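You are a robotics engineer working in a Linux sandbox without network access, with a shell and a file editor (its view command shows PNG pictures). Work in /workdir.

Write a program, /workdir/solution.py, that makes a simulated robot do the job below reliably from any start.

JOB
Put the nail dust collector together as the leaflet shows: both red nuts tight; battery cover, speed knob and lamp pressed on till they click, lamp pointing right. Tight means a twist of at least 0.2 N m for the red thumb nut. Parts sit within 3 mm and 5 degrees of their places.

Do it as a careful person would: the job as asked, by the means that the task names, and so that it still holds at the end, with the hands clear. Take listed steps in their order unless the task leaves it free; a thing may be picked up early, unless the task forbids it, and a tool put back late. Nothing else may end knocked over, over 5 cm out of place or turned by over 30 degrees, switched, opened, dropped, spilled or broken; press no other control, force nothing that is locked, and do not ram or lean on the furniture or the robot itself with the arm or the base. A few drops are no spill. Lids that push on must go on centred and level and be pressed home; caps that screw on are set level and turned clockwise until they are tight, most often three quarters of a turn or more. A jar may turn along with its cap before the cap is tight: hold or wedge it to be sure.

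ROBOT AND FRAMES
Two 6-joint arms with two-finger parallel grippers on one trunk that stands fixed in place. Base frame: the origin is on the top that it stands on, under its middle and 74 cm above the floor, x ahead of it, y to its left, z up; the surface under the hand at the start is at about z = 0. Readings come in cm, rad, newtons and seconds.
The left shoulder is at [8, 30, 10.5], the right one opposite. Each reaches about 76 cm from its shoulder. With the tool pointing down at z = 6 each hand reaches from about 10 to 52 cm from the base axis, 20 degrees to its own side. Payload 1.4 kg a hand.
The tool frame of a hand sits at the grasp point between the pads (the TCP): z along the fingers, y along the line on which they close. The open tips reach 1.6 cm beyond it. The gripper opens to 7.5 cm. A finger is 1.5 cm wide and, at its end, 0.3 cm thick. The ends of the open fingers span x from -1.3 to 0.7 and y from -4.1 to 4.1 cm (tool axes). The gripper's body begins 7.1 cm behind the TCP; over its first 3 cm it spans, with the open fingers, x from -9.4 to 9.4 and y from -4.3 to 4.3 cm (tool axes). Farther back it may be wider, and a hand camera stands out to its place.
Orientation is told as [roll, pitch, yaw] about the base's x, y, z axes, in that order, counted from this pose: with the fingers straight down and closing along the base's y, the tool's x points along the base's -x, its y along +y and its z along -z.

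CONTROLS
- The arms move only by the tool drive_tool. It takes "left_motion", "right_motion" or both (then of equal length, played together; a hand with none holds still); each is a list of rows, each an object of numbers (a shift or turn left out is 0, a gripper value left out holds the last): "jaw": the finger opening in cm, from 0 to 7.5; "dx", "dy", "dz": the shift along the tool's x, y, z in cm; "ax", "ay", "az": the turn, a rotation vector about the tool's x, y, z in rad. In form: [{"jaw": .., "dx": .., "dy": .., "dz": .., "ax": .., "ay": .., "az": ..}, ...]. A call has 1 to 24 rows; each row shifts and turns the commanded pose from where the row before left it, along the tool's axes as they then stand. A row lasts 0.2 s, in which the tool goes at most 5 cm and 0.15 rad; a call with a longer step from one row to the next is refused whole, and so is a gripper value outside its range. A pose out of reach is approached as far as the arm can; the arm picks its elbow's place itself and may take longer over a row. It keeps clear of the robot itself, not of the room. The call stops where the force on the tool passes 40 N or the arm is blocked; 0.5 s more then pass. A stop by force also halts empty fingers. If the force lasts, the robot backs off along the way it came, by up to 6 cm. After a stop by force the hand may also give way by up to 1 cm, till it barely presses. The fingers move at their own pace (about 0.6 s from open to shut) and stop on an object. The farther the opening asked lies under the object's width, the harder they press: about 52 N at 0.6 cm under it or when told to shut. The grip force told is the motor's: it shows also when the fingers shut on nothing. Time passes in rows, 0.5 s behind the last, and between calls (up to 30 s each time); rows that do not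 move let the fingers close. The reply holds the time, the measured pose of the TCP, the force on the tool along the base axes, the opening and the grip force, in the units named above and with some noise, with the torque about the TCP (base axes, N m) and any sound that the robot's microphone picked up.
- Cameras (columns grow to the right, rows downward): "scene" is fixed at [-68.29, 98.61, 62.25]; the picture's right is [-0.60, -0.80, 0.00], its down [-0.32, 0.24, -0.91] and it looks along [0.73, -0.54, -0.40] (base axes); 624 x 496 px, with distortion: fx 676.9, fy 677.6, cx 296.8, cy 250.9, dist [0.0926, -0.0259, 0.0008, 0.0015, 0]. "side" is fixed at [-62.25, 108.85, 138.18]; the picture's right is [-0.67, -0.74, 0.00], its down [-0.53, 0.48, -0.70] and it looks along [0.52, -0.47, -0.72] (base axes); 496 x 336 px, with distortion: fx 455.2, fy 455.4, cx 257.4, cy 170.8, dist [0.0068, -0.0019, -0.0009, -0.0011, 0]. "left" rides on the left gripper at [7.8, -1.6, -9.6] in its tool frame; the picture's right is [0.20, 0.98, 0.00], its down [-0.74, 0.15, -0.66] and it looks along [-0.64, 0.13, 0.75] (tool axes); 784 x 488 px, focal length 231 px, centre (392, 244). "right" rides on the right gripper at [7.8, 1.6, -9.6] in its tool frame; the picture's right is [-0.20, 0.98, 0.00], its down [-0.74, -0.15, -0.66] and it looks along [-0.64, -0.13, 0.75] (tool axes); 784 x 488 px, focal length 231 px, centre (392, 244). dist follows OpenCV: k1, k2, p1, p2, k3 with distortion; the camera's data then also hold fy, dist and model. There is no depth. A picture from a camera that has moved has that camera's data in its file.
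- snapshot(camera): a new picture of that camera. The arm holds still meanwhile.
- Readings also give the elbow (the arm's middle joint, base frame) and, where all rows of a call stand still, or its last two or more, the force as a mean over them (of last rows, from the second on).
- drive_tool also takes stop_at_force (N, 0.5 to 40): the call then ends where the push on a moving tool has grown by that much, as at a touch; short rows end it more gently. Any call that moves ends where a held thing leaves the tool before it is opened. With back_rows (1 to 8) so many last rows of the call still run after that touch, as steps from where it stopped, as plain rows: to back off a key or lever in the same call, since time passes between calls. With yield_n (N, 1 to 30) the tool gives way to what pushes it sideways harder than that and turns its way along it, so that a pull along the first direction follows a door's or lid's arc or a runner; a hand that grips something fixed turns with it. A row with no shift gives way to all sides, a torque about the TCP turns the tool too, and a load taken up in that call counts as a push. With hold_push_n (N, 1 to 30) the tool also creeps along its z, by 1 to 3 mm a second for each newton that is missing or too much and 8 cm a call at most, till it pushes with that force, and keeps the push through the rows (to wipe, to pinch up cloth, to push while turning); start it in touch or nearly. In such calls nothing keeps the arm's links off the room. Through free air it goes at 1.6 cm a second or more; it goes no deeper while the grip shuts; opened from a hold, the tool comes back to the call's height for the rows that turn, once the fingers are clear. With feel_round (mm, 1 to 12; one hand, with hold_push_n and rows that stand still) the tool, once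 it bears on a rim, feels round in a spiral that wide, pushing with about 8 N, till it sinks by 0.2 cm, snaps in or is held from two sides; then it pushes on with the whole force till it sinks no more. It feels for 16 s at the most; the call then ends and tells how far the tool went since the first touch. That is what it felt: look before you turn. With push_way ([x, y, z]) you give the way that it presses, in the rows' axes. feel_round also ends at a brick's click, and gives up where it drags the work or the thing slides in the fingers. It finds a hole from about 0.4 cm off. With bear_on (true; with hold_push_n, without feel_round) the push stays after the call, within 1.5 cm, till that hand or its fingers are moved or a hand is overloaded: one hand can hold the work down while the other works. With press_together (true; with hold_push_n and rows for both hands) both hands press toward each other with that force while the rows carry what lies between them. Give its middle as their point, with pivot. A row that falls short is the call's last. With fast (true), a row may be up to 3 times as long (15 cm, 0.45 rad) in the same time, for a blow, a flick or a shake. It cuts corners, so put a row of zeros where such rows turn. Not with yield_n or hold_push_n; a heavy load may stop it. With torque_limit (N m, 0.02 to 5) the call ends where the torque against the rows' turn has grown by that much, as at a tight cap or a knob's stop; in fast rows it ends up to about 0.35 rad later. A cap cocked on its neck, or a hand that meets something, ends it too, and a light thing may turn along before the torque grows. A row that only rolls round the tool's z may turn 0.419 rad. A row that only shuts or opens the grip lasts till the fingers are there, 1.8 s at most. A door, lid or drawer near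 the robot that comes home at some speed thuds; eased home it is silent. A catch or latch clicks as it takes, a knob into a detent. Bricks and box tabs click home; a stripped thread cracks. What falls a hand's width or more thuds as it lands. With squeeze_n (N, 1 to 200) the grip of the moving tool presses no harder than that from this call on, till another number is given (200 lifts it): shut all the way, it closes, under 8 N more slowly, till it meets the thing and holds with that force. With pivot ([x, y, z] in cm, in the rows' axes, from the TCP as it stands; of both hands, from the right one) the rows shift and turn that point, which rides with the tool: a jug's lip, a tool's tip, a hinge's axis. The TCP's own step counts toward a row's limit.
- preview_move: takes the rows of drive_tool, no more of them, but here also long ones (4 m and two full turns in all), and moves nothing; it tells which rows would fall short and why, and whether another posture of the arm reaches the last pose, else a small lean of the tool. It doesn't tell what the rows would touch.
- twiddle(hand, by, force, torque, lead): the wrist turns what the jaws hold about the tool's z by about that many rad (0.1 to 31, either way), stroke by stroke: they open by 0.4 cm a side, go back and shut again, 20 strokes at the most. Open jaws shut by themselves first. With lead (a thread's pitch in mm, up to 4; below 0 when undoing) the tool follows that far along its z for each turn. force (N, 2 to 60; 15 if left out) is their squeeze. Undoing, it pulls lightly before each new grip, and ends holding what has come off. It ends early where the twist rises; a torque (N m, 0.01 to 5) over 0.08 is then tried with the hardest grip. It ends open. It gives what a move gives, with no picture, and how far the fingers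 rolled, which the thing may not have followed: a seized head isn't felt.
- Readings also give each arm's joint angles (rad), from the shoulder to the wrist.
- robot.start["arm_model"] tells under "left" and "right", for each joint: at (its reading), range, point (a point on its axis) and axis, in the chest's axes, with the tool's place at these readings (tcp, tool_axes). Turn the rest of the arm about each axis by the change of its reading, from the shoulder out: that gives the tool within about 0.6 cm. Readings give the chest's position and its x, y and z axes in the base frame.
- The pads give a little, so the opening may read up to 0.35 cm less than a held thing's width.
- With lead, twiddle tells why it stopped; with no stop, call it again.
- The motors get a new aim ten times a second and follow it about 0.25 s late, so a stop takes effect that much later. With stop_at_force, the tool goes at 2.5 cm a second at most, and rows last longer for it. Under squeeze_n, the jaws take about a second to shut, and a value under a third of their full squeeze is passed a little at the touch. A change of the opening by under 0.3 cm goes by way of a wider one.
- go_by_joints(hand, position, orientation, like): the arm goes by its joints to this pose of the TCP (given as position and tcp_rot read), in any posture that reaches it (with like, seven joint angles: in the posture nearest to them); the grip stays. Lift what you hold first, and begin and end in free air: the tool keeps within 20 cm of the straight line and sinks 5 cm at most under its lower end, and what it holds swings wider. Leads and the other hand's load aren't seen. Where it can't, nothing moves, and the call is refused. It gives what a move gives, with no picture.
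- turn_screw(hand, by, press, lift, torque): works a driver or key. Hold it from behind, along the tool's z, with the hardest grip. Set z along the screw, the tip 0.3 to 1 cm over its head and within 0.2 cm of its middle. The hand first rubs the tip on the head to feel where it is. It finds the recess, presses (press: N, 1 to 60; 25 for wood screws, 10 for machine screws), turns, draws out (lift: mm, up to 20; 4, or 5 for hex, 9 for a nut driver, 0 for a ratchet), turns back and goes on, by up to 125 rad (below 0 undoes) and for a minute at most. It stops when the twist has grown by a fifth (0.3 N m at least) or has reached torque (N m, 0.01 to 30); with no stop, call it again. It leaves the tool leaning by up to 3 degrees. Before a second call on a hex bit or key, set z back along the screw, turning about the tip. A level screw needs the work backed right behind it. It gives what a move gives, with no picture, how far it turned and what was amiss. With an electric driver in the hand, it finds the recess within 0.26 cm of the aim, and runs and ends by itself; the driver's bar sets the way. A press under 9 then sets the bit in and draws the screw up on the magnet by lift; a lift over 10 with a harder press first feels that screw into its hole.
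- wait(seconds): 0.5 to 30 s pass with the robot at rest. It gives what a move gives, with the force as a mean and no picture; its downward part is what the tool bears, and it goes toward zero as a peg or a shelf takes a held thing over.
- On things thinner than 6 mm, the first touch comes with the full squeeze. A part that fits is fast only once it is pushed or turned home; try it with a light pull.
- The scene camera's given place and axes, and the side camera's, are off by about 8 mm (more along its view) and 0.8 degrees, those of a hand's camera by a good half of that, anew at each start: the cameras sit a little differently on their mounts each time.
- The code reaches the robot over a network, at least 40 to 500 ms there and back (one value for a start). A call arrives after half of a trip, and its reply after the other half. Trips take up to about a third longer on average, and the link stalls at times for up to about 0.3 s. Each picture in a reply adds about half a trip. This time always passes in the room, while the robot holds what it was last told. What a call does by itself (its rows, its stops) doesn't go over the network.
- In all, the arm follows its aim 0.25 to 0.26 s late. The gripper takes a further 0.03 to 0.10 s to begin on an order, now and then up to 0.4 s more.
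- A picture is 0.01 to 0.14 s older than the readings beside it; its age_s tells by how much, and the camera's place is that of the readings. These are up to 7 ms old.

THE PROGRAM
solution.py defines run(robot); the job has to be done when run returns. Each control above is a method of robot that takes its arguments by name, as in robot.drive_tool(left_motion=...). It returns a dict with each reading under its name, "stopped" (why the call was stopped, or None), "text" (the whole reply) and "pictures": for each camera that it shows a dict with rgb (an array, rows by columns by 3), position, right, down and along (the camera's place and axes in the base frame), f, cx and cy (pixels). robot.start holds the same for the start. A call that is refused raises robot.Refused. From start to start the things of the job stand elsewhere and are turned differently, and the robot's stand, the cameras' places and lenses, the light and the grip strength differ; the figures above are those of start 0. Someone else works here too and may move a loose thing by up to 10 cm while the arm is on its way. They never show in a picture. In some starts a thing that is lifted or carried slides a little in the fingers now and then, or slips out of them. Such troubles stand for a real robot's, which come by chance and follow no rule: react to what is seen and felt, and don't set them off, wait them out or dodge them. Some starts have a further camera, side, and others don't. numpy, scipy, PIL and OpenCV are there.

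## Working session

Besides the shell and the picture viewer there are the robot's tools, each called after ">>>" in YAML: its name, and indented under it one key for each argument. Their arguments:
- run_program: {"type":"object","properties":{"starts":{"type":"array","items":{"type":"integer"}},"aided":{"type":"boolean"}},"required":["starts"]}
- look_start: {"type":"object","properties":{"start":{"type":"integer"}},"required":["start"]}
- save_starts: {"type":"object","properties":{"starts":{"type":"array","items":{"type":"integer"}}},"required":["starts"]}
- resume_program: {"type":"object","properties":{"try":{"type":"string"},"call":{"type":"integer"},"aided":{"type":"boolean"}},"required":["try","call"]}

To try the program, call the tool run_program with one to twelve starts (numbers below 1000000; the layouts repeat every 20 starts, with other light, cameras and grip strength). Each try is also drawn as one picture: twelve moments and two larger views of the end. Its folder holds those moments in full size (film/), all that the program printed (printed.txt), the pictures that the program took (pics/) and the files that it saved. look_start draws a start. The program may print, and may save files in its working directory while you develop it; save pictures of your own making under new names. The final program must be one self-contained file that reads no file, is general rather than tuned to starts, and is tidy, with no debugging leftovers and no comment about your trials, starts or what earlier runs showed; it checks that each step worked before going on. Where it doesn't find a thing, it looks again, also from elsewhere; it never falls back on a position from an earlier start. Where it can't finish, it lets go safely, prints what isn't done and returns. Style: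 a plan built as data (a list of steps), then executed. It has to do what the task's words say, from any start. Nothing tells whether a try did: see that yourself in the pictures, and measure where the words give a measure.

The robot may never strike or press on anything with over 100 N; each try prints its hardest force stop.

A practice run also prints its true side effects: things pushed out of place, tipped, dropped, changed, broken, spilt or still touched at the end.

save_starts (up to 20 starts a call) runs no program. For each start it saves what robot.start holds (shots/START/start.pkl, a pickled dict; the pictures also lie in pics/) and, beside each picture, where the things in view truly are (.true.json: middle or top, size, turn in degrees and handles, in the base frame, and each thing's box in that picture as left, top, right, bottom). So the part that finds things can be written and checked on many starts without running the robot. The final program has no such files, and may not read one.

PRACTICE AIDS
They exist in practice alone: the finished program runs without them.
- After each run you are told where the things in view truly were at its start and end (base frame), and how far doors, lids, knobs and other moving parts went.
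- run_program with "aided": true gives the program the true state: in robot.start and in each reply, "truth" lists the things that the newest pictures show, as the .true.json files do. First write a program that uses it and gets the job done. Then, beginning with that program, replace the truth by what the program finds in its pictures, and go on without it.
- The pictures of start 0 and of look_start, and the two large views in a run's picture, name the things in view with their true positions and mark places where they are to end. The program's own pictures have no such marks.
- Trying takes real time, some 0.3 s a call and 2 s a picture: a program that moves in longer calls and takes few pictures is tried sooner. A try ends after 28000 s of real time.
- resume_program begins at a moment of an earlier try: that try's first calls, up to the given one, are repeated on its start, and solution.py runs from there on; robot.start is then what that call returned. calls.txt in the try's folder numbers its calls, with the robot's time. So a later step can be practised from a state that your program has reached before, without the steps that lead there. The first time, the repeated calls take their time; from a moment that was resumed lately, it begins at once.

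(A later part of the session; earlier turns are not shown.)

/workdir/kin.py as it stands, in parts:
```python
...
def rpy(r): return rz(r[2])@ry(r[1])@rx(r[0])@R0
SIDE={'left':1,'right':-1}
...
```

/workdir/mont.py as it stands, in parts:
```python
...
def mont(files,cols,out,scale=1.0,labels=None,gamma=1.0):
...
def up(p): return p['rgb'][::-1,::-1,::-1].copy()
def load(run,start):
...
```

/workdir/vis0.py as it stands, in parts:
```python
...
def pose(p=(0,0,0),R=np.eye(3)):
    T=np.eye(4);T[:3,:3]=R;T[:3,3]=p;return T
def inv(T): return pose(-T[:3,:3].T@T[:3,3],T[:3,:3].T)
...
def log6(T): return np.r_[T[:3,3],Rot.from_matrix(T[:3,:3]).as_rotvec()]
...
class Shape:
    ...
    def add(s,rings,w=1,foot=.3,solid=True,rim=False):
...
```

```bash
cd /workdir && cat errlib.py && cat errm2.py && cat mont.py && cat x1.py
```

```text
from vis0 import *
from scipy.optimize import least_squares
def fkg(h,q,dl=np.zeros(5)):
    R=rz(q[0]);p=np.array([6,30*SIDE[h],10.5]);J=[(p,R[:,2])];p=p+R@[2+dl[0],dl[4],0];J.append((p,R[:,1]))
    R=R@ry(q[1]);p=p+R@[0,0,26.4+dl[1]];J.append((p,R[:,1]))
    R=R@ry(q[2]);p=p+R@[-6,0,24.5+dl[2]];J.append((p,R[:,1]))
    R=R@ry(q[3]);p=p+R@[0,0,7.4+dl[3]];J.append((p,R[:,0]))
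    R=R@rx(q[4])@rz(q[5]);J.append((p,R[:,2]));return pose(p+R@[4.4,0,16.63],R),J
def grav(h,q):
    T,J=fkg(h,q);ms=[(1,1.4,(J[1][0]+J[2][0])/2),(2,1.0,(J[2][0]+J[3][0])/2),(3,.47,(J[3][0]+J[4][0])/2),(4,.4,J[4][0]+3*T[:3,2]),(5,.6,J[4][0]+8*T[:3,2])]
    return np.array([sum(np.cross(c-p,[0,0,-9.8*m])@a/100 for l,m,c in ms if l>=j) for j,(p,a) in enumerate(J)])
from errlib import *
import pickle,sys
np.set_printoptions(precision=2,suppress=True,linewidth=190,floatmode='fixed',sign=' ')
V=pickle.load(open('views2.pkl','rb'))
E=np.degrees([v['qq']-ik(v['h'],*v['cmd'][v['h']]) for v in V]);D=np.array([v['dir'] for v in V])
for j in range(6):
    for s in (1,-1): e=E[D[:,j]==s,j];print(j,s,np.percentile(e,[5,25,50,75,95]),end='  ')
    print()
G=[v for v in V if v['q']>.74]
arms=[(s,h) for s in (9,18,11) for h in ('right','left')]
for v in G: v['k']=arms.index((v['st'],v['h']));v['obs']=pose([0,0,8.6-8.137])@v['TH']@inv(v['T'])@inv(v['M'])
S=np.r_[[.3,.3,1,1],[.3]*6,[.2]*5,np.tile(np.r_[[3]*6,2,2,2,.1,.1,[.05]*3,[.3]*3],6)]
def pred(h,q,g,dr,k,X):
    x=X[15+17*k:][:17];d=x[:6]+np.r_[0,X[:4],0]*g+X[4:10]*dr;B=pose([6,30*SIDE[h],10.5])
    return B@exp6(np.r_[x[6:9],np.radians(x[9:11]),0])@inv(B)@fkg(h,q+np.radians(d),X[10:15])[0]@exp6(np.r_[x[11:14],np.radians(x[14:17])])
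def res(X,GG): return np.array([log6(inv(pred(v['h'],v['qq'],v['g'],v['dir'],v['k'],X))@v['obs'])*[1,1,1,57.3,57.3,57.3]/[.06,.06,.06,.15,.15,.15] for v in GG]).ravel()
for dl in (.2,1e-5):
  S[10:15]=dl;X=S*0
  for it in range(5):
    r=res(X,G);J=np.zeros((len(r),len(X)))
    for i in range(len(X)):
        m=np.array([i<15 or v['k']==(i-15)//17 for v in G]);Y=X.copy();Y[i]+=1e-4;mm=np.repeat(m,6);J[mm,i]=(res(Y,[v for v,a in zip(G,m) if a])-r[mm])/1e-4
    w=1/(1+(r/2.5)**2) if it else r*0+1
    X-=np.linalg.solve(J.T@(J*w[:,None])+np.diag(S**-2.),J.T@(w*r)+X/S**2)
  print('res',1.48*np.median(abs(res(X,G).reshape(-1,6)),0),X[:4].round(3),X[4:10],X[10:15])
  for k,(s,h) in enumerate(arms):
    q=ik(h,np.array([39.7,29.7*SIDE[h],12]),R0);print(s,h[0],X[15+17*k:][:17],(pred(h,q,grav(h,q),0,k,X)-fkg(h,q)[0])[:3,3])
print(grav(h,q))
pickle.dump(X,open('calX.pkl','wb'))
import cv2,numpy as np,sys
def mont(files,cols,out,scale=1.0,labels=None,gamma=1.0):
    ims=[cv2.imread(f) if isinstance(f,str) else f for f in files]
    ims=[cv2.resize(i,None,fx=scale,fy=scale,interpolation=cv2.INTER_AREA if scale<1 else cv2.INTER_CUBIC) for i in ims]
    h=max(i.shape[0] for i in ims);w=max(i.shape[1] for i in ims)
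    rows=(len(ims)+cols-1)//cols
    M=np.zeros((rows*h,cols*w,3),np.uint8)
    for k,i in enumerate(ims):
        if gamma!=1: i=(255*(i/255.)**gamma).astype(np.uint8)
        r,c=divmod(k,cols);M[r*h:r*h+i.shape[0],c*w:c*w+i.shape[1]]=i
        cv2.putText(M,str(labels[k] if labels else k),(c*w+4,r*h+16),0,0.5,(0,255,255),1)
    cv2.imwrite(out,M)
import pickle
def snaps(run):
    import glob
    d=glob.glob(f'/workdir/runs/{run:03d}_*')[0]
    L=pickle.load(open(d+'/log.pkl','rb'))
    return [list(e[2]['pictures'].values())[0] for e in L if e[0]=='snapshot']
def up(p): return p['rgb'][::-1,::-1,::-1].copy()
def load(run,start):
    d=f'/workdir/runs/{run:03d}_start{start}'
    L=pickle.load(open(d+'/log.pkl','rb'));S=pickle.load(open(d+'/start.pkl','rb'))
    out=[];last=S;prev=S
    for e in L:
        if 'left_position' in e[2]: prev=last;last=e[2]
        if e[0]=='snapshot':
            c=e[1]['camera'];p=dict(e[2]['pictures'][c]);p['cam']=c;p['read']=last;p['prev']=prev;p['truth']=e[2].get('truth');p['cmd']=e[3];out.append(p)
    return out,S
def zoom(p,x0,y0,x1,y1,k,step=20,gamma=1.0):
    im=(up(p) if isinstance(p,dict) else p)[y0:y1,x0:x1]
    im=cv2.resize(im,None,fx=k,fy=k,interpolation=cv2.INTER_CUBIC)
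    if gamma!=1: im=(255*(im/255.)**gamma).astype(np.uint8)
    for x in range((x0//step+1)*step,x1,step):
        u=int((x-x0+.5)*k);cv2.line(im,(u,0),(u,6),(0,255,255));cv2.putText(im,str(x),(u-12,18),0,.38,(0,255,255))
        for y in range((y0//step+1)*step,y1,step): cv2.circle(im,(u,int((y-y0+.5)*k)),1,(0,255,0),-1)
    for y in range((y0//step+1)*step,y1,step):
        u=int((y-y0+.5)*k);cv2.putText(im,str(y),(0,u+4),0,.38,(0,255,255))
    return im
HP=np.array([[0,4.1,1.6],[0,-4.1,1.6],[-9.4,4.5,-7],[-9.4,-4.5,-7],[9.5,3,-8],[9.5,-3,-8],[0,6,-6],[0,-6,-6],[-14,0,-14],[-4,5,-3],[-4,-5,-3],[0,0,-6],[5,0,-9]])
def run(robot):
    x=X(robot);rng=np.random.default_rng(1)
    T=robot.start['truth']
    def free(h,q):
        p,R=fk(h,q);P=HP@R.T+p
        if P[:,2].min()<4 or P[:,0].max()>68 or (SIDE[h]*P[:,1]).min()<-5 or np.hypot(P[:,0]-6,P[:,1]-30*SIDE[h]).min()<10: return False
        for t in T:
            L=(P-t['centre'])@rz(np.radians(t['yaw']))
            if (abs(L)<np.array(t['size'])/2+[3,3,3]).all(1).any(): return False
        return True
    for h in ('left','right'):
        p,R=x.cmd[h];q=ik(h,p,R);q[1]=0.1;q[2]=1.45;q[3]=1.3;x.go(h,*fk(h,q))
        q[0]=0;q[5]=0;q[4]=0;x.go(h,*fk(h,q))
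    for t in T:
        if 'collector' in t['name'] or 'bottle' in t['name']: continue
        H=np.array(t['centre']);h='left' if H[1]>0 else 'right';sg=SIDE[h];Q=[]
        for _ in range(200000):
            q=rng.uniform([-1.7,-.5,.4,-.3,-.8,-1.9],[1.7,1.5,2.6,1.48,.8,1.9]);q[0]=np.arctan2(H[1]-30*sg,H[0]-6)+rng.uniform(-.6,.6);p,R=fk(h,q)
            c=p+R@[7.8,-1.6*sg,-9.6];d=R.T@(H-c);n=np.linalg.norm(d);d/=n
            if n>13+max(t['size'])*.3+_/20000 or d@[-.1,.1*sg,.99]<.92 or not free(h,q): continue
            Q.append(q)
            if len(Q)==7: break
        cur=ik(h,*x.cmd[h])
        while Q:
            i=np.argmin([np.linalg.norm(a-cur) for a in Q]);q=Q.pop(i)
            hi=lambda a:np.array([a[0],.1,1.45,1.2,0,a[5]])
            for path in ([cur,q],[cur,hi(cur),hi(q),q]):
                if all(free(h,a+(b-a)*u) for a,b in zip(path,path[1:]) for u in np.linspace(0,1,15)):
                    for a in path[1:]: x.go(h,*fk(h,a))
                    cur=q;x.snap(h);x.log[-1][2]['pictures'][h]['of']=t;break
    x.save()
```

```bash
cd /workdir && cat fithouse.py && cat fitparts.py && cat fitgrip.py
```

```text
from vis0 import *
from mont import *
np.set_printoptions(precision=2,suppress=True,linewidth=150)
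g=dict(H=8.6,hy=10.,cr=2.,wx=0.,wy=-2.4,rx=10.8,ry=6.8,rd=.3,ix=10.3,iy=6.3,lz=5.3,ly=5.8,fz=.4,bx=-13.7,by=-2.4,bhx=1.9,bhy=3.6,bd=1.,ox=13.7,oy=5.,orad=1.25,px=7.,py=7.1,pr=.3,ph=1.,lx=-13.7,ly2=5.5,lr=.3,lh=1.,kx=13.7,ky=-5.4,kr=.3,kh=1.,sx=6.,sy=-2.4,sr=.3,sz=4.,br=.7,bz=2.5)
g.update({'H': 8.159, 'hy': 10.084, 'cr': 1.759, 'wx': -0.005, 'wy': -2.483, 'rx': 10.683, 'ry': 6.75, 'rd': 0.306, 'ix': 10.24, 'iy': 6.352, 'lz': 4.918, 'ly': 5.767, 'fz': 0.395, 'bx': -13.648, 'by': -2.484, 'bhx': 1.883, 'bhy': 3.535, 'bd': 1.0, 'ox': 13.625, 'oy': 4.954, 'orad': 1.253, 'px': 6.93, 'py': 7.087, 'pr': 0.336, 'ph': 0.906, 'lx': -13.623, 'ly2': 5.522, 'lr': 0.268, 'lh': 1.065, 'kx': 13.656, 'ky': -5.44, 'kr': 0.295, 'kh': 0.984, 'sx': 5.929, 'sy': -2.476, 'sr': 0.277, 'sz': 3.9, 'br': 0.708, 'bz': 2.238})
def make(g):
    globals().update(g);s=Shape(.6);w=(wx,wy)
    s.add(box(16.6,hy,0,H,cr),foot=.1,solid=False)
    s.add(box(rx,ry,0,H,at=w),rim=True);s.add(box(ix,iy,0,H-rd,at=w),rim=True,w=.5)
    s.add(box(bhx,bhy,0,H,at=(bx,by)),rim=True);s.add(turned([(orad,0),(orad,H)],(ox,oy)),rim=True)
    Z=[0,0,1]
    for k in (1,-1):
        s.edge([-10,wy+k*ly,lz],[10,wy+k*ly,lz],Z,Z,.3,1)
        s.edge([wx+k*ix,wy-5.5,fz],[wx+k*ix,wy+5.5,fz],Z,Z,.1,1)
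        s.edge([bx+k*bhx,by-2,H-bd],[bx+k*bhx,by+2,H-bd],[-k,0,0],[-k,0,0],.05,1)
    s.step=.25
    for at,r,z0,z1 in [((px,py),pr,H,H+ph),((-px,py),pr,H,H+ph),((lx,ly2),lr,H,H+lh),((kx,ky),kr,H,H+kh)]+[((k*sx,sy),*a) for k in (1,-1) for a in ((sr,bz,sz),(br,fz,bz))]:
        s.add(turned([(r,z0),(r,z1)],at),w=.3,foot=0)
    for a in ((3.1,9,(13.45,0)),(3.1,9,(-13.45,0)),(15,3,(0,6.95)),(15,.6,(0,-9.35))): s.solid(box(a[0],a[1],0,H-rd,at=a[2]))
    for a in ((2.9,9,(13.7,0)),(2.9,9,(-13.7,0)),(15,2.8,(0,7.2)),(15,.4,(0,-9.6))): s.solid(box(a[0],a[1],0,H,at=a[2]))
    return s.done()
import kin
MM=pickle.load(open('grip.pkl','rb'))[1];views=[]
for a,(st,hp) in enumerate(((9,(23.8,4.2,-4)),(18,(27.5,.3,160)),(11,(36.3,-7.2,-95)))):
    P,S=load(4,st);TH=pose([hp[0],hp[1],0],kin.rz(np.radians(hp[2])))
    for b,h in enumerate(('right','left')):
        M=MM[2*a+b];mask=hand_mask(M,7.5)
        for p in [p for p in P if p['cam']==h][:-9]:
            Tt=pose(p['read'][h+'_position'],rpy(p['read'][h+'_tcp_rot']))
            views.append(dict(st=st,h=h,M=M,mask=mask,rgb=p['rgb'],img=cv2.GaussianBlur(p['rgb'],(0,0),.7),T=inv(Tt@M)@TH,Tt=Tt,TH=TH,read=p['read'],prev=p['prev'],cmd=p['cmd']))
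sh=make(g)
G=Rot.from_rotvec(np.radians(np.mgrid[-9:9.1:1,-9:9.1:1,-9:9.1:1.5].reshape(3,-1).T)).as_matrix()
def lin(v,reach):
    T=v['T'];i=visible(sh,T,v['mask']);P=apply(T,sh.P[i]);n=normals(P,sh.T[i]@T[:3,:3].T);r,w=search(v['img'],proj(P),n,reach)
    v['q']=np.average((abs(r)<1)*w,weights=sh.w[i]*sh.len[i])
    w=w*sh.w[i]*sh.len[i]/(1+(r/(reach/4))**2)**2;gg=jac(P,n);return i,r,w,gg,np.c_[gg,np.cross(P,gg)]
for v,o in zip(views,pickle.load(open('views2.pkl','rb'))):
    best=None
    for T0,sched in ((o['Tinit'],(10,8,6,5,4,3)),(o['T'],(3,3))):
        v['T']=T0
        for reach in sched:
            i,r,w,gg,J=lin(v,reach);v['T']=exp6(np.linalg.solve(J.T@(J*w[:,None])+np.diag([30]*3+[3e3]*3),J.T@(w*r)))@v['T']
        if best is None or v['q']>best[0]: best=(v['q'],v['T'])
    v['T']=best[1]
keys=list(g)
for reach in (4,4,4,4,3,3,3,3,3,2.5,2.5,2.5,2.5,2,2,2):
    sh=make(g);dP=np.stack([(make({**g,k:g[k]+1e-6}).P-sh.P)/1e-6 for k in keys],2)
    HH=np.eye(len(keys))*10;bb=np.zeros(len(keys));keep=[]
    for v in views:
        i,r,w,gg,J=lin(v,reach);K=np.einsum('ni,nik->nk',gg@v['T'][:3,:3],dP[i])
        A=np.linalg.inv(J.T@(J*w[:,None])+np.diag([3]*3+[3e2]*3));B=K.T@(J*w[:,None]);c=J.T@(w*r);keep.append((A,B,c))
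        if v['q']>.7: HH+=K.T@(K*w[:,None])-B@A@B.T;bb+=K.T@(w*r)-B@A@c
    d=np.linalg.solve(HH,bb)
    for k,x in zip(keys,d): g[k]+=x
    for v,(A,B,c) in zip(views,keep): v['T']=exp6(A@(c-B.T@d))@v['T']
print({k:round(float(x),3) for k,x in g.items()});print(np.sort([v['q'] for v in views])[::8])
sh=make(g)
out=[]
for j in (36+20,72+10,72+50,144+8):
    v=views[j];im,U=overlay(v['rgb'],[(sh,v['T'])],2,v['mask']);out.append(im[::-1,::-1][400:,300:1250].copy())
mont(out,2,'v/a.png')
pickle.dump([{k:x for k,x in v.items() if k not in('rgb','img','mask')} for v in views],open('views.pkl','wb'))
from partviews import *
import sys
def soft(hx,hy,r,z0,z1,b,at=(0,0),low=0):
    arc=[(1-np.cos(a),1-np.sin(a)) for a in np.linspace(0,np.pi/2,4)]
    pr=([(low*i,z0+low*j) for i,j in arc[::-1]] if low else [(0,z0)])+[(b*i,z1-b*j) for i,j in arc]
    return [outline(hx-i,hy-i,max(r-i,.05),z,at) for i,z in pr]
def unit_(hx=4.4,cr=.7,h=2.4,bore=4.05,ex=7.1,ey=1.1,e0=2.1,e1=2.48,sx=5.93,sr=.35,hub=1.78,top=4.,st=.2):
    s=Shape(.3);s.add(box(hx,hx,0,h,cr));s.add(turned([(bore,0),(bore,h)]),rim=True,w=.5);s.add(turned([(hub,h),(hub,top)]),foot=0)
    for k in (1,-1): s.add(box((ex-4)/2,ey,e0,e1,at=(k*(ex+4)/2,0)),foot=.5);s.add(turned([(sr,0),(sr,e1)],(k*sx,0)),rim=True)
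    return s.done()
def filter_(hx=10.2,hy=6.2,h=1.2,ix=9.6,iy=5.6,bar=.8,tx=2.2,ty=.5,top=2.5):
    s=Shape(.4);s.add(box(hx,hy,0,h));s.add(box(tx,ty,h,top),foot=0)
    for k in (1,-1): s.add(box(ix,(iy-bar)/2,0,h,at=(0,k*(iy+bar)/2)),rim=True)
    return s.done()
def grille_(hx=10.65,hy=6.7,h=.3,tx=2.,ty=.4,top=1.8,ix=9.7,iy=5.9,bar=.8):
    s=Shape(.4);s.add(box(hx,hy,0,h,.4),foot=.5);s.add(box(tx,ty,h,top),foot=.3)
    for k in (1,-1): s.add(box(ix,(iy-bar)/2,0,h,at=(0,k*(iy+bar)/2)),rim=True,w=.4)
    return s.done()
def pack_(hx=1.8,hy=3.48,h=2.3,b=.2,low=.2): return Shape(.3).add(soft(hx,hy,.3,0,h,b,low=low),foot=.5).done()
def cover_(hx=2.2,hy=3.85,h=1.7,r=.3): return Shape(.3).add(box(hx,hy,0,h,r),foot=.5).done()
def knob_(r=1.28,h=1.7,b=.2,bz=.2): return Shape(.3).add(turned([(r,0),(r,h-bz),(r-b,h)]),foot=.5).done()
def nut_(r=1.28,h=1.6,z=.55,c=.75,o=.3): return Shape(.3).add(turned([(r,z),(r,h)]),foot=1).add(turned([(c,0),(c,z+.1)]),foot=.5).add(turned([(o,0),(o,h)]),rim=True).done()
def rest_(hx=11.1,hy=2.4,r=1.,z=1.2,cx=11.,cy=2.35,cr=1.4,h=3.4,b=1.): return Shape(.4).add(box(hx,hy,0,z,r),foot=.7).add(soft(cx,cy,cr,z,h,b),foot=0).done()
def brush_(r=1.1,z=3.,r1=1.2,r2=1.7,r3=1.8,r4=1.55,r5=.95,h=6.8): return Shape(.3).add(turned([(r,0),(r,z)]),foot=.5).add(turned([(r1,z),(r2,4.6),(r3,5.3),(r4,6.),(r5,6.55),(.2,h)]),foot=0).done()
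def lamp_(r0=1.7,z0=.3,r1=1.05,z1=2.,z2=3.2,nr=.3,x0=1.6,x1=5.,hy=.9,h0=8.9,h1=9.8,tilt=0.):
    s=Shape(.3).add(turned([(r0,0),(r0,z0),(r1,z1)]),foot=.7).add(turned([(r1,z1-.1),(r1,z2)]),foot=0).add(turned([(nr,z2),(nr,8)]),foot=0,w=.5)
    c=np.array([(x0+x1)/2,0,(h0+h1)/2]);return s.add([(g-c)@ry(tilt).T+c for g in soft((x1-x0)/2,hy,.35,h0,h1,.25,(c[0],0),.25)],foot=1).done()
import inspect
V=pickle.load(open('pv.pkl','rb'))
for st in (9,18,11):
    P,S=load(4,st)
    for p in P[::2]:
        h=p['cam'];k=arms.index((st,h));r=p['read']
        if r[h+'_finger_gap']<7.4: continue
        q=ik(h,np.array(r[h+'_position']),rpy(r[h+'_tcp_rot']));C=pred(h,q,0,k)@MM[k]
        for t in S['truth']:
            n=t['name'].split()[-1];O=pose([*t['centre'][:2],0],rz(np.radians(t['yaw'])));T=inv(C)@O;u=proj(T[:3,3])
            if n in V and np.linalg.norm(T[:3,3])<42 and 20<u[0]<760 and 10<u[1]<200 and T[2,3]>0: V[n].append(dict(st=st,h=h,C=C,O=O,T=T,M=MM[k],rgb=p['rgb'],size=t['size']))
out=[]
for name in sys.argv[1:]:
    f=globals()[name+'_'];g={k:v.default for k,v in inspect.signature(f).parameters.items()};keys=list(g);vs=V[name]
    for v in vs: v['img']=prep(v['rgb']);v['mask']=hand_mask(v['M'],7.5);v['T0']=v['T']@pose([-1.65*(name=='lamp'),0,0]);v['d']=np.zeros(6)
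    sh=f(**g);GR=np.mgrid[-.9:.91:.06,-.9:.91:.06,0:1].reshape(3,-1).T
    for v in vs:
        T=v['T0'];i=visible(sh,T,v['mask']);v['sh']=np.zeros(3)
        if len(i)<20: continue
        P=apply(T,sh.P[i]);n=normals(P,sh.T[i]@T[:3,:3].T);e=cv2.GaussianBlur(v['img'],(0,0),1.2);m=proj(P[None]+(GR@T[:3,:3].T)[:,None]).astype(np.float32)
        a=np.linalg.norm(cv2.remap(cv2.Sobel(e,-1,1,0),m,None,1)*n[:,:1]+cv2.remap(cv2.Sobel(e,-1,0,1),m,None,1)*n[:,1:],axis=2);v['sh']=GR[((a/(a+30))@(sh.w[i]*sh.len[i])).argmax()];v['T0']=T@pose(v['sh'])
    for it,reach in enumerate((5,5,5,5,5,5,5,5,5,4,4,4,4,3,3,3,3,3,2.5,2.5,2.5,2.5)):
        sh=f(**g);dP=np.stack([(f(**{**g,k:g[k]+1e-7}).P-sh.P)/1e-7 for k in keys],2);HH=np.eye(len(keys))*(30 if it>1 else 1e9);bb=np.zeros(len(keys));keep=[];qs=[]
        for v in vs:
            T=v['T0']@exp6(v['d']);i=visible(sh,T,v['mask']);v['n']=len(i)
            if len(i)<20: continue
            P=apply(T,sh.P[i]);n=normals(P,sh.T[i]@T[:3,:3].T);r,w=search(v['img'],proj(P),n,reach);qs.append(np.average((abs(r)<1)*w,weights=sh.w[i]*sh.len[i]))
            w=3*w*sh.w[i]*sh.len[i]/(1+(r/(reach/3))**2)**2;gg=jac(P,n)@T[:3,:3];J=np.c_[gg,np.cross(sh.P[i],gg)];K=np.einsum('ni,nik->nk',gg,dP[i])
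            pw=np.array([.2,.2,.1,.003,.003,.01])**-2.;A=np.linalg.inv(J.T@(J*w[:,None])+np.diag(pw));B=K.T@(J*w[:,None]);c=J.T@(w*r)-pw*v['d'];keep.append((v,A,B,c));HH+=K.T@(K*w[:,None])-B@A@B.T;bb+=K.T@(w*r)-B@A@c
        d=np.linalg.solve(HH,bb)
        for k,x in zip(keys,d): g[k]+=x
        for v,A,B,c in keep: v['d']=v['d']+A@(c-B.T@d)
    print(name,len(keep),'q',np.percentile(qs,[10,50]).round(2),{k:round(float(x),2) for k,x in g.items()},np.median([k[0]['d'][:3] for k in keep],0).round(2))
    print('   shift',np.percentile([np.linalg.norm(k[0]['sh']+k[0]['d'][:3]) for k,q in zip(keep,qs) if q>.5],[20,50,80,100]).round(2))
    for k,q in zip(keep,qs): k[0]['n']*=q>.4
    sh=f(**g);vs=sorted(vs,key=lambda v:-v['n']/np.linalg.norm(v['T'][:3,3])**.3)
    for v in (vs[0],vs[3],vs[7]):
        T=v['T0']@exp6(v['d']);out.append(closeup(v,300,[apply(T,sh.P[visible(sh,T,v['mask'])])]))
mont(out,6,'v/a.png')
from vis0 import *
from mont import *
np.set_printoptions(precision=2,suppress=True,linewidth=150)
V=np.array([[.52,2.3,-4.9],[.52,.73,-1.14],[.45,.23,1.62],[.3,0,1.65],[-.97,0,1.3],[-4.08,0,-2.9],[.6,2.3,-6.2],[-1.01,2.3,-6.25],[.55,2.3,-6.2],[.6,-3.5,-6.3],[.6,-1.4,-6.3],[.6,0,-6.2]])
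E=[(i,i+1,s) for i in range(5) for s in (1,-1)]+[(0,6,1),(6,7,1),(6,11,1),(0,8,-1),(9,10,-1)]
W=[];D=[];sg=[]
for i,j,s in E:
    k=max(1,int(np.linalg.norm(V[i]-V[j])/.22))
    for t in (np.arange(k)+.5)/k:
        w=np.zeros(len(V));w[i]=1-t;w[j]=t;W.append(w);d=np.zeros(len(V));d[i]=-1;d[j]=1;D.append(d);sg.append(s)
W=np.array(W);D=np.array(D);sg=np.array(sg)
cams=[]
for s in (9,18,11):
    P,S=load(4,s)
    for h in ('right','left'):
        Q=[p for p in P if p['cam']==h]
        cams.append([h,[(7.5,prep(np.mean([p['rgb'] for p in Q[:-9]],0)))]+[(p['read'][h+'_finger_gap'],prep(p['rgb'])) for p in Q[-9:-3]],mount0(h)])
for s in range(20):
    d=pickle.load(open(f'shots/{s}/start.pkl','rb'))
    for h in ('right','left'): cams.append([h,[(7.5,prep(d['pictures'][h]['rgb']))],mount0(h)])
def pts(h,j,V):
    m=np.c_[sg*sg,-SIDE[h]*sg,sg*sg];return (W@V+[0,j/2,0])*m,(D@V)*m,m
V0=V.copy()
def solve(cs,nim,reach,free=True):
    global V
    N=V.size+6*len(cs);H=np.zeros((N,N));b=np.zeros(N);rs=[]
    for k,c in enumerate(cs):
        h,ims,M=c;idx=np.r_[:V.size,V.size+6*k:V.size+6*k+6]
        for j,img in ims[:nim]:
            X,T,m=pts(h,j,V);P=apply(inv(M),X);n=normals(P,T@M[:3,:3]);r,w=search(img,proj(P),n,reach);w=w/(1+(r/(reach/5))**2)**2
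            g=jac(P,n);J=np.c_[(W[:,:,None]*((g@M[:3,:3].T)*m)[:,None]).reshape(len(P),-1),-g,np.cross(g,P)]
            H[np.ix_(idx,idx)]+=J.T@(J*w[:,None]);b[idx]+=J.T@(w*r);rs.append(np.median(abs(r)))
        pw=1/np.array([.3]*3+[.005]*3)**2;i=idx[-6:];H[i,i]+=pw;b[i]-=pw*log6(inv(mount0(h))@M)
    i=np.arange(V.size);H[i,i]+=300 if free else 1e12
    for v in (3,4,5,11): H[3*v+1,3*v+1]+=1e5;b[3*v+1]-=1e5*V[v,1]
    d=np.linalg.solve(H,b);V=V+d[:V.size].reshape(-1,3)
    for k,c in enumerate(cs): c[2]=c[2]@exp6(d[V.size+6*k:][:6])
    return np.array(rs)
G=np.mgrid[-1.2:1.21:.12,-1.2:1.21:.12,-1.2:1.21:.12].reshape(3,-1).T
for c in cams:
    h,ims,M=c;j,img=ims[0];X,T,m=pts(h,j,V);P=apply(inv(M),X);n=normals(P,T@M[:3,:3])
    g=cv2.GaussianBlur(np.log(img.mean(2)+10),(0,0),1.2);g=np.dstack([cv2.Sobel(g,-1,1,0),cv2.Sobel(g,-1,0,1)]);g/=np.linalg.norm(g,axis=2,keepdims=True)+.15
    sc=(abs((cv2.remap(g,proj(P[None]-G[:,None]).astype(np.float32),None,1)*n).sum(2))**2).sum(1);c[2]=M@pose(G[sc.argmax()])
for reach in (6,4,3): r=solve(cams,7,reach,False)
for reach in (5,4,4,3,3,3,3,3,3,2.5,2.5,2.5,2.5,2.5,2.5)+(2.5,)*15: r=solve(cams,7,reach)
print(np.median(r),r.max());print(V)
L=np.array([np.r_[c[2][:3,3]-mount0(c[0])[:3,3],np.degrees(log6(inv(mount0(c[0]))@c[2])[3:])] for c in cams])
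print(L[:6]);print(L[[6+18,6+19,6+36,6+37,6+22,6+23]]);print(L[6::2].mean(0),L[7::2].mean(0),L[6:].std(0))
pickle.dump((V,[c[2] for c in cams]),open('grip.pkl','wb'))

out=[]
for c in cams[:6:3]:
    h,ims,M=c
    for j,img in ims[::6]:
        im=cv2.resize((255*(img/255)**.6).astype(np.uint8)[:,:,::-1],None,fx=2,fy=2)
        for u in proj(apply(inv(M),pts(h,j,V)[0])): cv2.circle(im,(int(u[0]*2+1),int(u[1]*2+1)),1,(0,255,0),-1)
        out.append(im[::-1,::-1][200:600,340:1200].copy())
mont(out,2,'v/a.png')
```

View /workdir/start0/pics/000_side.png

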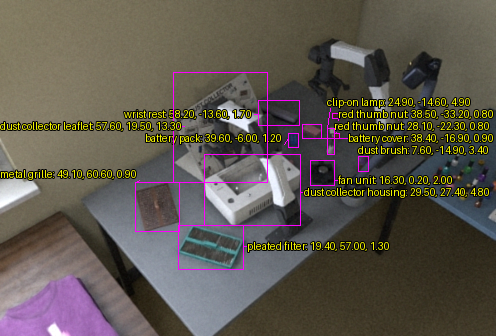

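```bash
cd /workdir && ls -la v runs runs/*|head -120; cat shots/0/pics/000_side.true.json | head -c 3000
```

```text
runs:
total 44
drwxr-xr-x 11 agent agent 4096 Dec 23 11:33 .
drwxr-xr-x  8 agent agent 4096 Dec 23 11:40 ..
drwxr-xr-x  4 agent agent 4096 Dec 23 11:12 002_start0
drwxr-xr-x  4 agent agent 4096 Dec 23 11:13 003_start0
drwxr-xr-x  4 agent agent 4096 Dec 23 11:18 004_start11
drwxr-xr-x  4 agent agent 4096 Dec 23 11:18 004_start18
drwxr-xr-x  4 agent agent 4096 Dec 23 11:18 004_start9
drwxr-xr-x  4 agent agent 4096 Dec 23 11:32 005_start10
drwxr-xr-x  4 agent agent 4096 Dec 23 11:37 006_start11
drwxr-xr-x  4 agent agent 4096 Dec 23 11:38 006_start18
drwxr-xr-x  4 agent agent 4096 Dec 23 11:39 006_start9

runs/002_start0:
total 22296
drwxr-xr-x  4 agent agent     4096 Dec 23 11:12 .
drwxr-xr-x 11 agent agent     4096 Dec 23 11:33 ..
-rw-r--r--  1 agent agent      820 Jan  1  1970 calls.txt
drwxr-xr-x  2 agent agent     4096 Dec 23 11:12 film
-rw-r--r--  1 agent agent   846427 Jan  1  1970 film.png
-rw-r--r--  1 agent agent 21946520 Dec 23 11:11 log.pkl
drwxr-xr-x  2 agent agent     4096 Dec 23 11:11 pics
-rw-r--r--  1 agent agent     7278 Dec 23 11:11 printed.txt
-rw-r--r--  1 agent agent     2439 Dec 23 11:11 solution.py

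runs/003_start0:
total 24652
drwxr-xr-x  4 agent agent     4096 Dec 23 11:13 .
drwxr-xr-x 11 agent agent     4096 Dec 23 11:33 ..
-rw-r--r--  1 agent agent      821 Jan  1  1970 calls.txt
drwxr-xr-x  2 agent agent     4096 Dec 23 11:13 film
-rw-r--r--  1 agent agent   973055 Jan  1  1970 film.png
-rw-r--r--  1 agent agent 24237955 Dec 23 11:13 log.pkl
drwxr-xr-x  2 agent agent     4096 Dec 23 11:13 pics
-rw-r--r--  1 agent agent     2669 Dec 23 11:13 printed.txt
-rw-r--r--  1 agent agent     3927 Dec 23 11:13 solution.py

runs/004_start11:
total 106264
drwxr-xr-x  4 agent agent      4096 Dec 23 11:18 .
drwxr-xr-x 11 agent agent      4096 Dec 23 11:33 ..
-rw-r--r--  1 agent agent      4025 Jan  1  1970 calls.txt
drwxr-xr-x  2 agent agent      4096 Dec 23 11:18 film
-rw-r--r--  1 agent agent   1078278 Jan  1  1970 film.png
-rw-r--r--  1 agent agent 103943346 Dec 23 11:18 log.pkl
drwxr-xr-x  2 agent agent     12288 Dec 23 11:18 pics
-rw-r--r--  1 agent agent     12849 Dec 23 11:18 printed.txt
-rw-r--r--  1 agent agent      4816 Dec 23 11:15 solution.py
-rw-r--r--  1 agent agent   3730966 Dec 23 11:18 start.pkl

runs/004_start18:
total 106280
drwxr-xr-x  4 agent agent      4096 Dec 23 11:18 .
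drwxr-xr-x 11 agent agent      4096 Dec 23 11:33 ..
-rw-r--r--  1 agent agent      3962 Jan  1  1970 calls.txt
drwxr-xr-x  2 agent agent      4096 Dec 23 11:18 film
-rw-r--r--  1 agent agent   1108359 Jan  1  1970 film.png
-rw-r--r--  1 agent agent 103930169 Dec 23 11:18 log.pkl
drwxr-xr-x  2 agent agent     12288 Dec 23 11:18 pics
-rw-r--r--  1 agent agent     12752 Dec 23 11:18 printed.txt
-rw-r--r--  1 agent agent      4816 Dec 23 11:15 solution.py
-rw-r--r--  1 agent agent   3731241 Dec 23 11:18 start.pkl

runs/004_start9:
total 106364
drwxr-xr-x  4 agent agent      4096 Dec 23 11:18 .
drwxr-xr-x 11 agent agent      4096 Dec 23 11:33 ..
-rw-r--r--  1 agent agent      4002 Jan  1  1970 calls.txt
drwxr-xr-x  2 agent agent      4096 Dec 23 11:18 film
-rw-r--r--  1 agent agent   1185794 Jan  1  1970 film.png
-rw-r--r--  1 agent agent 103938897 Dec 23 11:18 log.pkl
drwxr-xr-x  2 agent agent     12288 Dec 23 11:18 pics
-rw-r--r--  1 agent agent     12807 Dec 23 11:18 printed.txt
-rw-r--r--  1 agent agent      4816 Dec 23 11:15 solution.py
-rw-r--r--  1 agent agent   3730957 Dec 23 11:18 start.pkl

runs/005_start10:
total 1156
drwxr-xr-x  4 agent agent    4096 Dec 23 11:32 .
drwxr-xr-x 11 agent agent    4096 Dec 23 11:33 ..
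-rw-r--r--  1 agent agent    3833 Jan  1  1970 calls.txt
drwxr-xr-x  2 agent agent    4096 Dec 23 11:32 film
-rw-r--r--  1 agent agent 1140961 Jan  1  1970 film.png
drwxr-xr-x  2 agent agent    4096 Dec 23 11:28 pics
-rw-r--r--  1 agent agent   11746 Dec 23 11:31 printed.txt
-rw-r--r--  1 agent agent    4989 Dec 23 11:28 solution.py

runs/006_start11:
total 57916
drwxr-xr-x  4 agent agent     4096 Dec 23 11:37 .
drwxr-xr-x 11 agent agent     4096 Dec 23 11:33 ..
-rw-r--r--  1 agent agent     2453 Jan  1  1970 calls.txt
drwxr-xr-x  2 agent agent     4096 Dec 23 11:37 film
-rw-r--r--  1 agent agent  1154033 Jan  1  1970 film.png
-rw-r--r--  1 agent agent 54375358 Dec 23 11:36 log.pkl
drwxr-xr-x  2 agent agent     4096 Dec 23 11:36 pics
-rw-r--r--  1 agent agent    11575 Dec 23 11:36 printed.txt
-rw-r--r--  1 agent agent     5163 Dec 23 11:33 solution.py
-rw-r--r--  1 agent agent  3730966 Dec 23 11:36 start.pkl

runs/006_start18:
total 71468
drwxr-xr-x  4 agent agent     4096 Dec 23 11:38 .
drwxr-xr-x 11 agent agent     4096 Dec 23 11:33 ..
-rw-r--r--  1 agent agent     3049 Jan  1  1970 calls.txt
drwxr-xr-x  2 agent agent     4096 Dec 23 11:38 film
-rw-r--r--  1 agent agent  1135639 Jan  1  1970 film.png
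-rw-r--r--  1 agent agent 68262353 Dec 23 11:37 log.pkl
drwxr-xr-x  2 agent agent     4096 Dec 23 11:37 pics
-rw-r--r--  1 agent agent    13634 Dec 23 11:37 printed.txt
-rw-r--r--  1 agent agent     5163 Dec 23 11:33 solution.py
-rw-r--r--  1 agent agent  3731241 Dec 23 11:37 start.pkl

runs/006_start9:
total 86372
drwxr-xr-x  4 agent agent     4096 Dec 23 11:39 .
drwxr-xr-x 11 agent agent     4096 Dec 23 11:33 ..
-rw-r--r--  1 agent agent     4031 Jan  1  1970 calls.txt
drwxr-xr-x  2 agent agent     4096 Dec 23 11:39 film
{"time_s": 0.0, "things": [{"name": "dust collector housing", "centre": [29.5, 27.4, 4.8], "size": [33.2, 20.0, 9.6], "yaw": 85.0, "tilt": 0, "foot_top_z": [0.0, 9.6], "box": [204, 154, 300, 225]}, {"name": "fan unit", "centre": [16.3, 0.2, 2.0], "size": [14.2, 8.8, 4.0], "yaw": 140.0, "tilt": 0, "foot_top_z": [0.0, 4.0], "box": [310, 160, 334, 185]}, {"name": "pleated filter", "centre": [19.4, 57.0, 1.3], "size": [20.4, 12.4, 2.5], "yaw": -152.0, "tilt": 0, "foot_top_z": [0.0, 2.5], "box": [178, 225, 243, 269]}, {"name": "metal grille", "centre": [49.1, 60.6, 0.9], "size": [21.4, 13.4, 1.8], "yaw": 158.0, "tilt": 0, "foot_top_z": [0.0, 1.8], "box": [135, 182, 179, 231]}, {"name": "battery pack", "centre": [39.6, -6.0, 1.2], "size": [3.6, 7.0, 2.3], "yaw": -130.0, "tilt": 0, "foot_top_z": [0.0, 2.3], "box": [288, 133, 298, 147]}, {"name": "dust brush", "centre": [7.6, -14.9, 3.4], "size": [3.6, 3.6, 6.8], "yaw": -162.0, "tilt": 0, "foot_top_z": [0.0, 6.8], "box": [358, 156, 368, 171]}, {"name": "wrist rest", "centre": [58.2, -13.6, 1.7], "size": [22.2, 4.8, 3.4], "yaw": -165.0, "tilt": 0, "foot_top_z": [0.0, 3.4], "box": [258, 100, 299, 125]}, {"name": "red thumb nut", "centre": [38.5, -33.2, 0.8], "size": [2.6, 2.6, 1.6], "yaw": 54.0, "tilt": 0, "foot_top_z":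 [0.0, 1.6], "box": [332, 113, 338, 118]}, {"name": "red thumb nut", "centre": [28.1, -22.3, 0.8], "size": [2.6, 2.6, 1.6], "yaw": 95.0, "tilt": 0, "foot_top_z": [0.0, 1.6], "box": [334, 133, 339, 138]}, {"name": "battery cover", "centre": [38.4, -16.9, 0.9], "size": [4.4, 7.7, 1.7], "yaw": -79.0, "tilt": 0, "foot_top_z": [0.0, 1.7], "box": [302, 124, 321, 138]}, {"name": "clip-on lamp", "centre": [24.9, -14.6, 4.9], "size": [6.7, 3.4, 9.8], "yaw": -42.0, "tilt": 0, "foot_top_z": [0.0, 9.8], "box": [327, 128, 334, 154]}, {"name": "dust collector leaflet", "centre": [57.6, 19.5, 13.3], "size": [42.0, 19.3, 26.5], "yaw": -82.0, "tilt": 0, "foot_top_z": [0.0, 26.5], "box": [173, 72, 267, 182]}]}
```

```bash
cd /workdir && ls v; python -c "
from mont import *
P,S=load(4,9)
print(len(P))
mont([up(P[i]) for i in (3,20,50,70)],2,'v/a.png')
print(P[3]['read']['text'])
print({k:(v if k not in('rgb','read','prev','truth') else 0) for k,v in P[3].items()})
print(S.keys())
"; df -h /workdir | tail -1
```

```text
a.png
b.png
g.npy
90
t: 16.4
left_position: [26.58, 13.97, 21.63]
left_tcp_rot: [-0.463, -0.332, 0.29]
left_force: [-1.0, 0.5, -1.6]
left_ft_torque: [0.01, 0.03, 0.04]
left_finger_gap: 7.49
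left_gripper_force: 0.0
left_joint angles: [0.473, -0.375, 0.0, 1.847, 1.119, 1.449, 0.719]
left_elbow: [-0.81, 33.5, 35.1]
right_position: [37.72, -29.98, 18.92]
right_tcp_rot: [0.004, -0.286, 0.005]
right_force: [2.5, -0.3, 1.2]
right_ft_torque: [-0.01, 0.03, 0.0]
right_finger_gap: 7.49
right_gripper_force: 0.1
right_joint angles: [0.0, 0.105, 0.0, 1.447, 1.304, 1.566, -0.005]
right_elbow: [10.78, -29.99, 36.82]
left joints allow a turn about the tool's z of: [2.967, -1.396]
chest position: [-0.01, 0.0, 10.51]
chest axes: [[1.0, 0.0, 0.0], [0.0, 1.0, 0.0], [0.0, 0.0, 1.0]]
{'position': array([15.63, 13.72, 27.96]), 'right': array([-0.2968,  0.8256, -0.4799]), 'down': array([0.3839, 0.5632, 0.7317]), 'along': array([ 0.8743,  0.0329, -0.4841]), 'f': 230.6, 'cx': 392.0, 'cy': 244.0, 'age_s': 0.127, 'rgb': 0, 'cam': 'left', 'read': 0, 'prev': 0, 'truth': 0, 'cmd': {'left': (array([26.62274509, 13.97328621, 21.69623118]), array([[-0.90670548, -0.11018077,  0.40711837],
       [-0.26461946,  0.90026025, -0.34569932],
       [-0.32842307, -0.42117891, -0.84542688]])), 'right': (array([ 37.69936825, -30.        ,  18.99575526]), array([[-0.95778724,  0.        ,  0.28747801],
       [ 0.        ,  1.        ,  0.        ],
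       [-0.28747801,  0.        , -0.95778724]]))}}
dict_keys(['stopped', 'text', 't', 'left_position', 'left_tcp_rot', 'left_force', 'left_ft_torque', 'left_finger_gap', 'left_gripper_force', 'left_joint angles', 'left_elbow', 'right_position', 'right_tcp_rot', 'right_force', 'right_ft_torque', 'right_finger_gap', 'right_gripper_force', 'right_joint angles', 'right_elbow', 'chest position', 'chest axes', 'truth', 'pictures', 'arm_model'])
/dev/vda        252G  2.5G   79G   4% /
```

View /workdir/v/a.png

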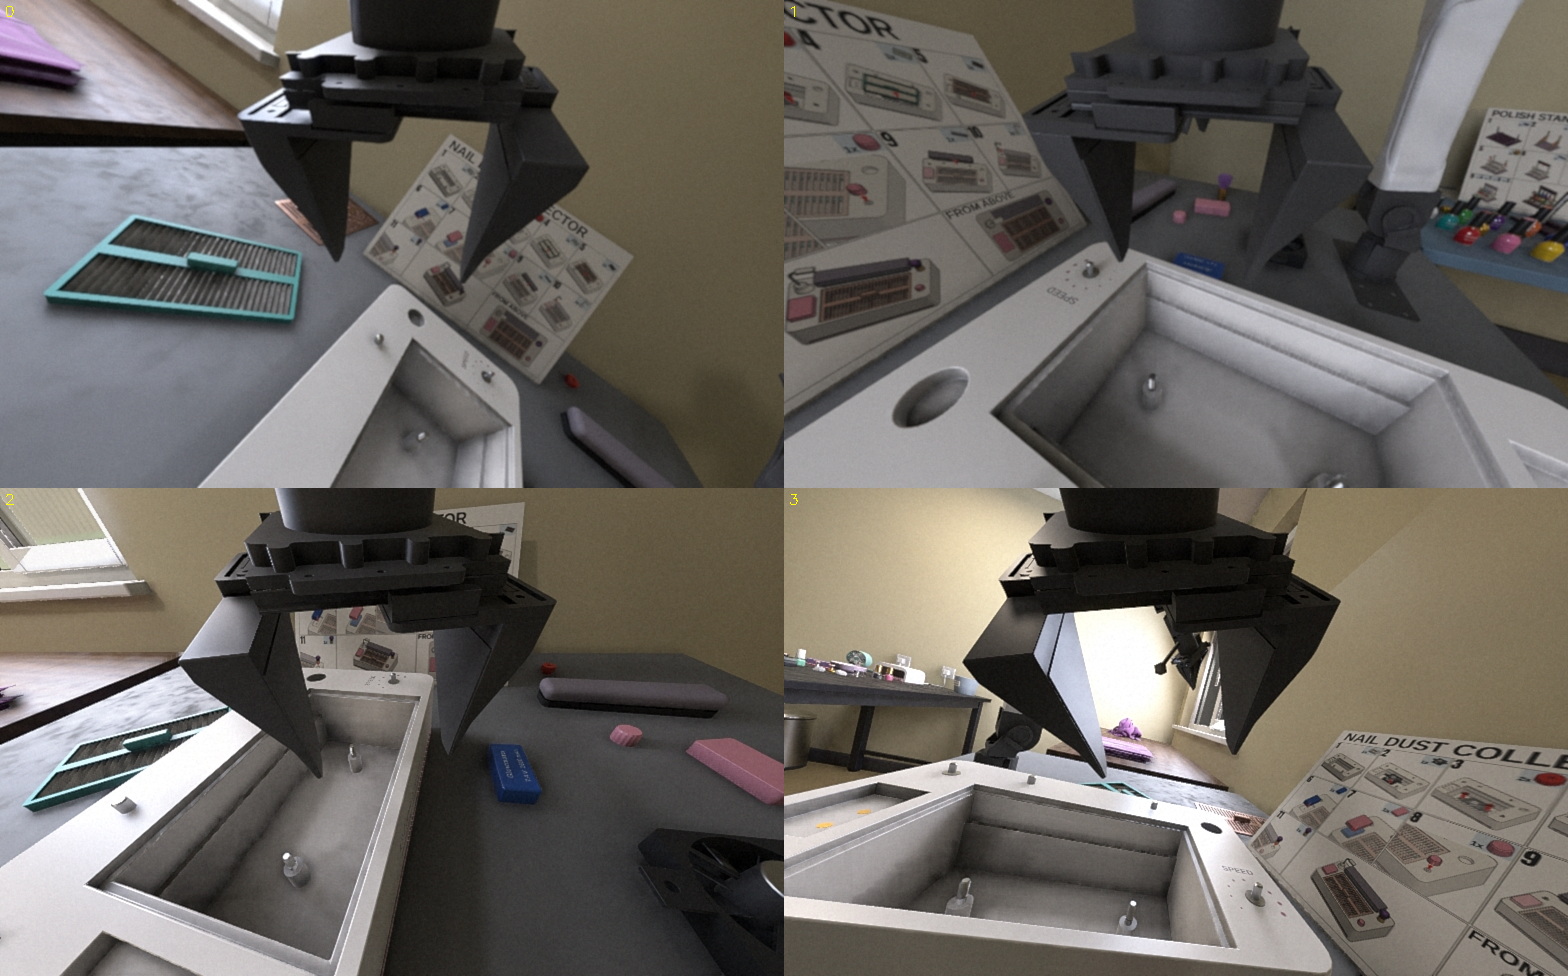

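```bash
cd /workdir && python -c "
import json,glob,collections,pickle,numpy as np
from vis0 import *
N=collections.defaultdict(list)
for s in range(20):
    seen=set()
    for f in glob.glob(f'shots/{s}/pics/*.true.json'):
        for t in json.load(open(f))['things']:
            k=(t['name'],tuple(t['centre']))
            if k not in seen: seen.add(k);N[t['name']].append((s,t['centre'],t['foot_top_z'][0],tuple(t['size'])))
    d=pickle.load(open(f'shots/{s}/start.pkl','rb'))
    if s%4==0:
      for h in SIDE:
        p=d['pictures'][h];C=pose(p['position'],np.array([p['right'],p['down'],p['along']]).T);T=pose(d[h+'_position'],rpy(d[h+'_tcp_rot']))
        print(s,h,log6(inv(T)@C).round(4),d['chest position'])
for k,v in N.items():
    c=np.array([a[1] for a in v]);print(k,len(v),c.min(0),c.max(0),set(a[2] for a in v),set(a[3] for a in v) if len(set(a[3] for a in v))<4 else 'many')
"; cat runs/003_start0/calls.txt | head -8; ls runs/006_start9/film
```

```text
0 left [ 7.8463 -1.7291 -9.6883 -0.5988 -0.4872  1.3049] [-0.0, -0.01, 10.5]
0 right [ 7.8361  1.6087 -9.7417 -0.5141 -0.6315  1.691 ] [-0.0, -0.01, 10.5]
4 left [ 7.823  -1.6782 -9.6414 -0.5984 -0.4861  1.3047] [-0.0, 0.0, 10.5]
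4 right [ 7.8517  1.6137 -9.6888 -0.5139 -0.6315  1.6905] [-0.0, 0.0, 10.5]
8 left [ 7.7387 -1.6235 -9.651  -0.5996 -0.4867  1.3039] [-0.0, 0.0, 10.5]
8 right [ 7.8137  1.5913 -9.6723 -0.5135 -0.6321  1.6886] [-0.0, 0.0, 10.5]
12 left [ 7.7459 -1.6786 -9.6459 -0.5999 -0.4867  1.3023] [-0.01, 0.0, 10.49]
12 right [ 7.825   1.6189 -9.7108 -0.5152 -0.632   1.6894] [-0.01, 0.0, 10.49]
16 left [ 7.8762 -1.739  -9.6655 -0.598  -0.4879  1.3052] [0.01, -0.01, 10.5]
16 right [ 7.8261  1.6092 -9.7402 -0.5135 -0.6307  1.6911] [0.01, -0.01, 10.5]
dust collector housing 20 [ 23.8 -20.6   4.8] [37.7 27.4  4.8] {0.0} {(33.2, 20.0, 9.6)}
fan unit 20 [ 11.2 -49.    2. ] [30.4  0.2  2. ] {0.0} {(14.2, 8.8, 4.0)}
pleated filter 20 [ 8.7 11.5  1.3] [31.1 57.   1.3] {0.0} {(20.4, 12.4, 2.5)}
metal grille 20 [41.  13.1  0.9] [58.4 60.7  0.9] {0.0} {(21.4, 13.4, 1.8)}
battery pack 20 [  8.4 -67.6   1.2] [59.  -6.   1.2] {0.0} {(3.6, 7.0, 2.3)}
dust brush 20 [  7.6 -65.6   3.4] [59.7 16.   3.4] {0.0} {(3.6, 3.6, 6.8)}
wrist rest 20 [ 34.6 -72.8   1.7] [60.6  3.5  1.7] {0.0} {(22.2, 4.8, 3.4)}
red thumb nut 40 [  9.9 -61.9   0.8] [65.1 28.1  0.8] {0.0} {(2.6, 2.6, 1.6)}
battery cover 20 [ 20.7 -59.5   0.9] [44.8 -8.1  0.9] {0.0} {(4.4, 7.7, 1.7)}
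clip-on lamp 20 [ 20.4 -60.2   4.9] [ 58.3 -14.6   4.9] {0.0} {(6.7, 3.4, 9.8)}
dust collector leaflet 17 [ 57.6 -11.1  13.3] [63.1 23.2 13.3] {0.0} {(42.0, 19.3, 26.5)}
speed knob 19 [  7.4 -47.6   0.9] [46.7 -0.5  0.9] {0.0} {(2.6, 2.6, 1.7)}
sealed red polish bottle 4 [-17.4 -72.3   3.6] [-17.4 -52.3   3.6] {0.0} {(3.0, 3.0, 7.2)}
sealed teal polish bottle 4 [-17.4 -79.3   3.6] [-17.4 -59.3   3.6] {0.0} {(3.0, 3.0, 7.2)}
sealed white polish bottle 2 [-17.4 -86.3   2.9] [-17.4 -76.3   2.9] {0.0} {(2.4, 2.4, 5.7)}
sealed pink polish bottle 1 [-23.6 -72.3   3.6] [-23.6 -72.3   3.6] {0.0} {(3.0, 3.0, 7.2)}
1 1.6 s drive_tool
2 3.3 s drive_tool
3 3.4 s snapshot
4 5.1 s drive_tool
5 5.2 s snapshot
6 6.7 s drive_tool
7 6.8 s snapshot
8 8.3 s drive_tool
00_0s.png
01_16s.png
02_41s.png
03_59s.png
04_77s.png
05_104s.png
06_125s.png
07_157s.png
08_198s.png
09_237s.png
10_300s.png
11_350s.png
```

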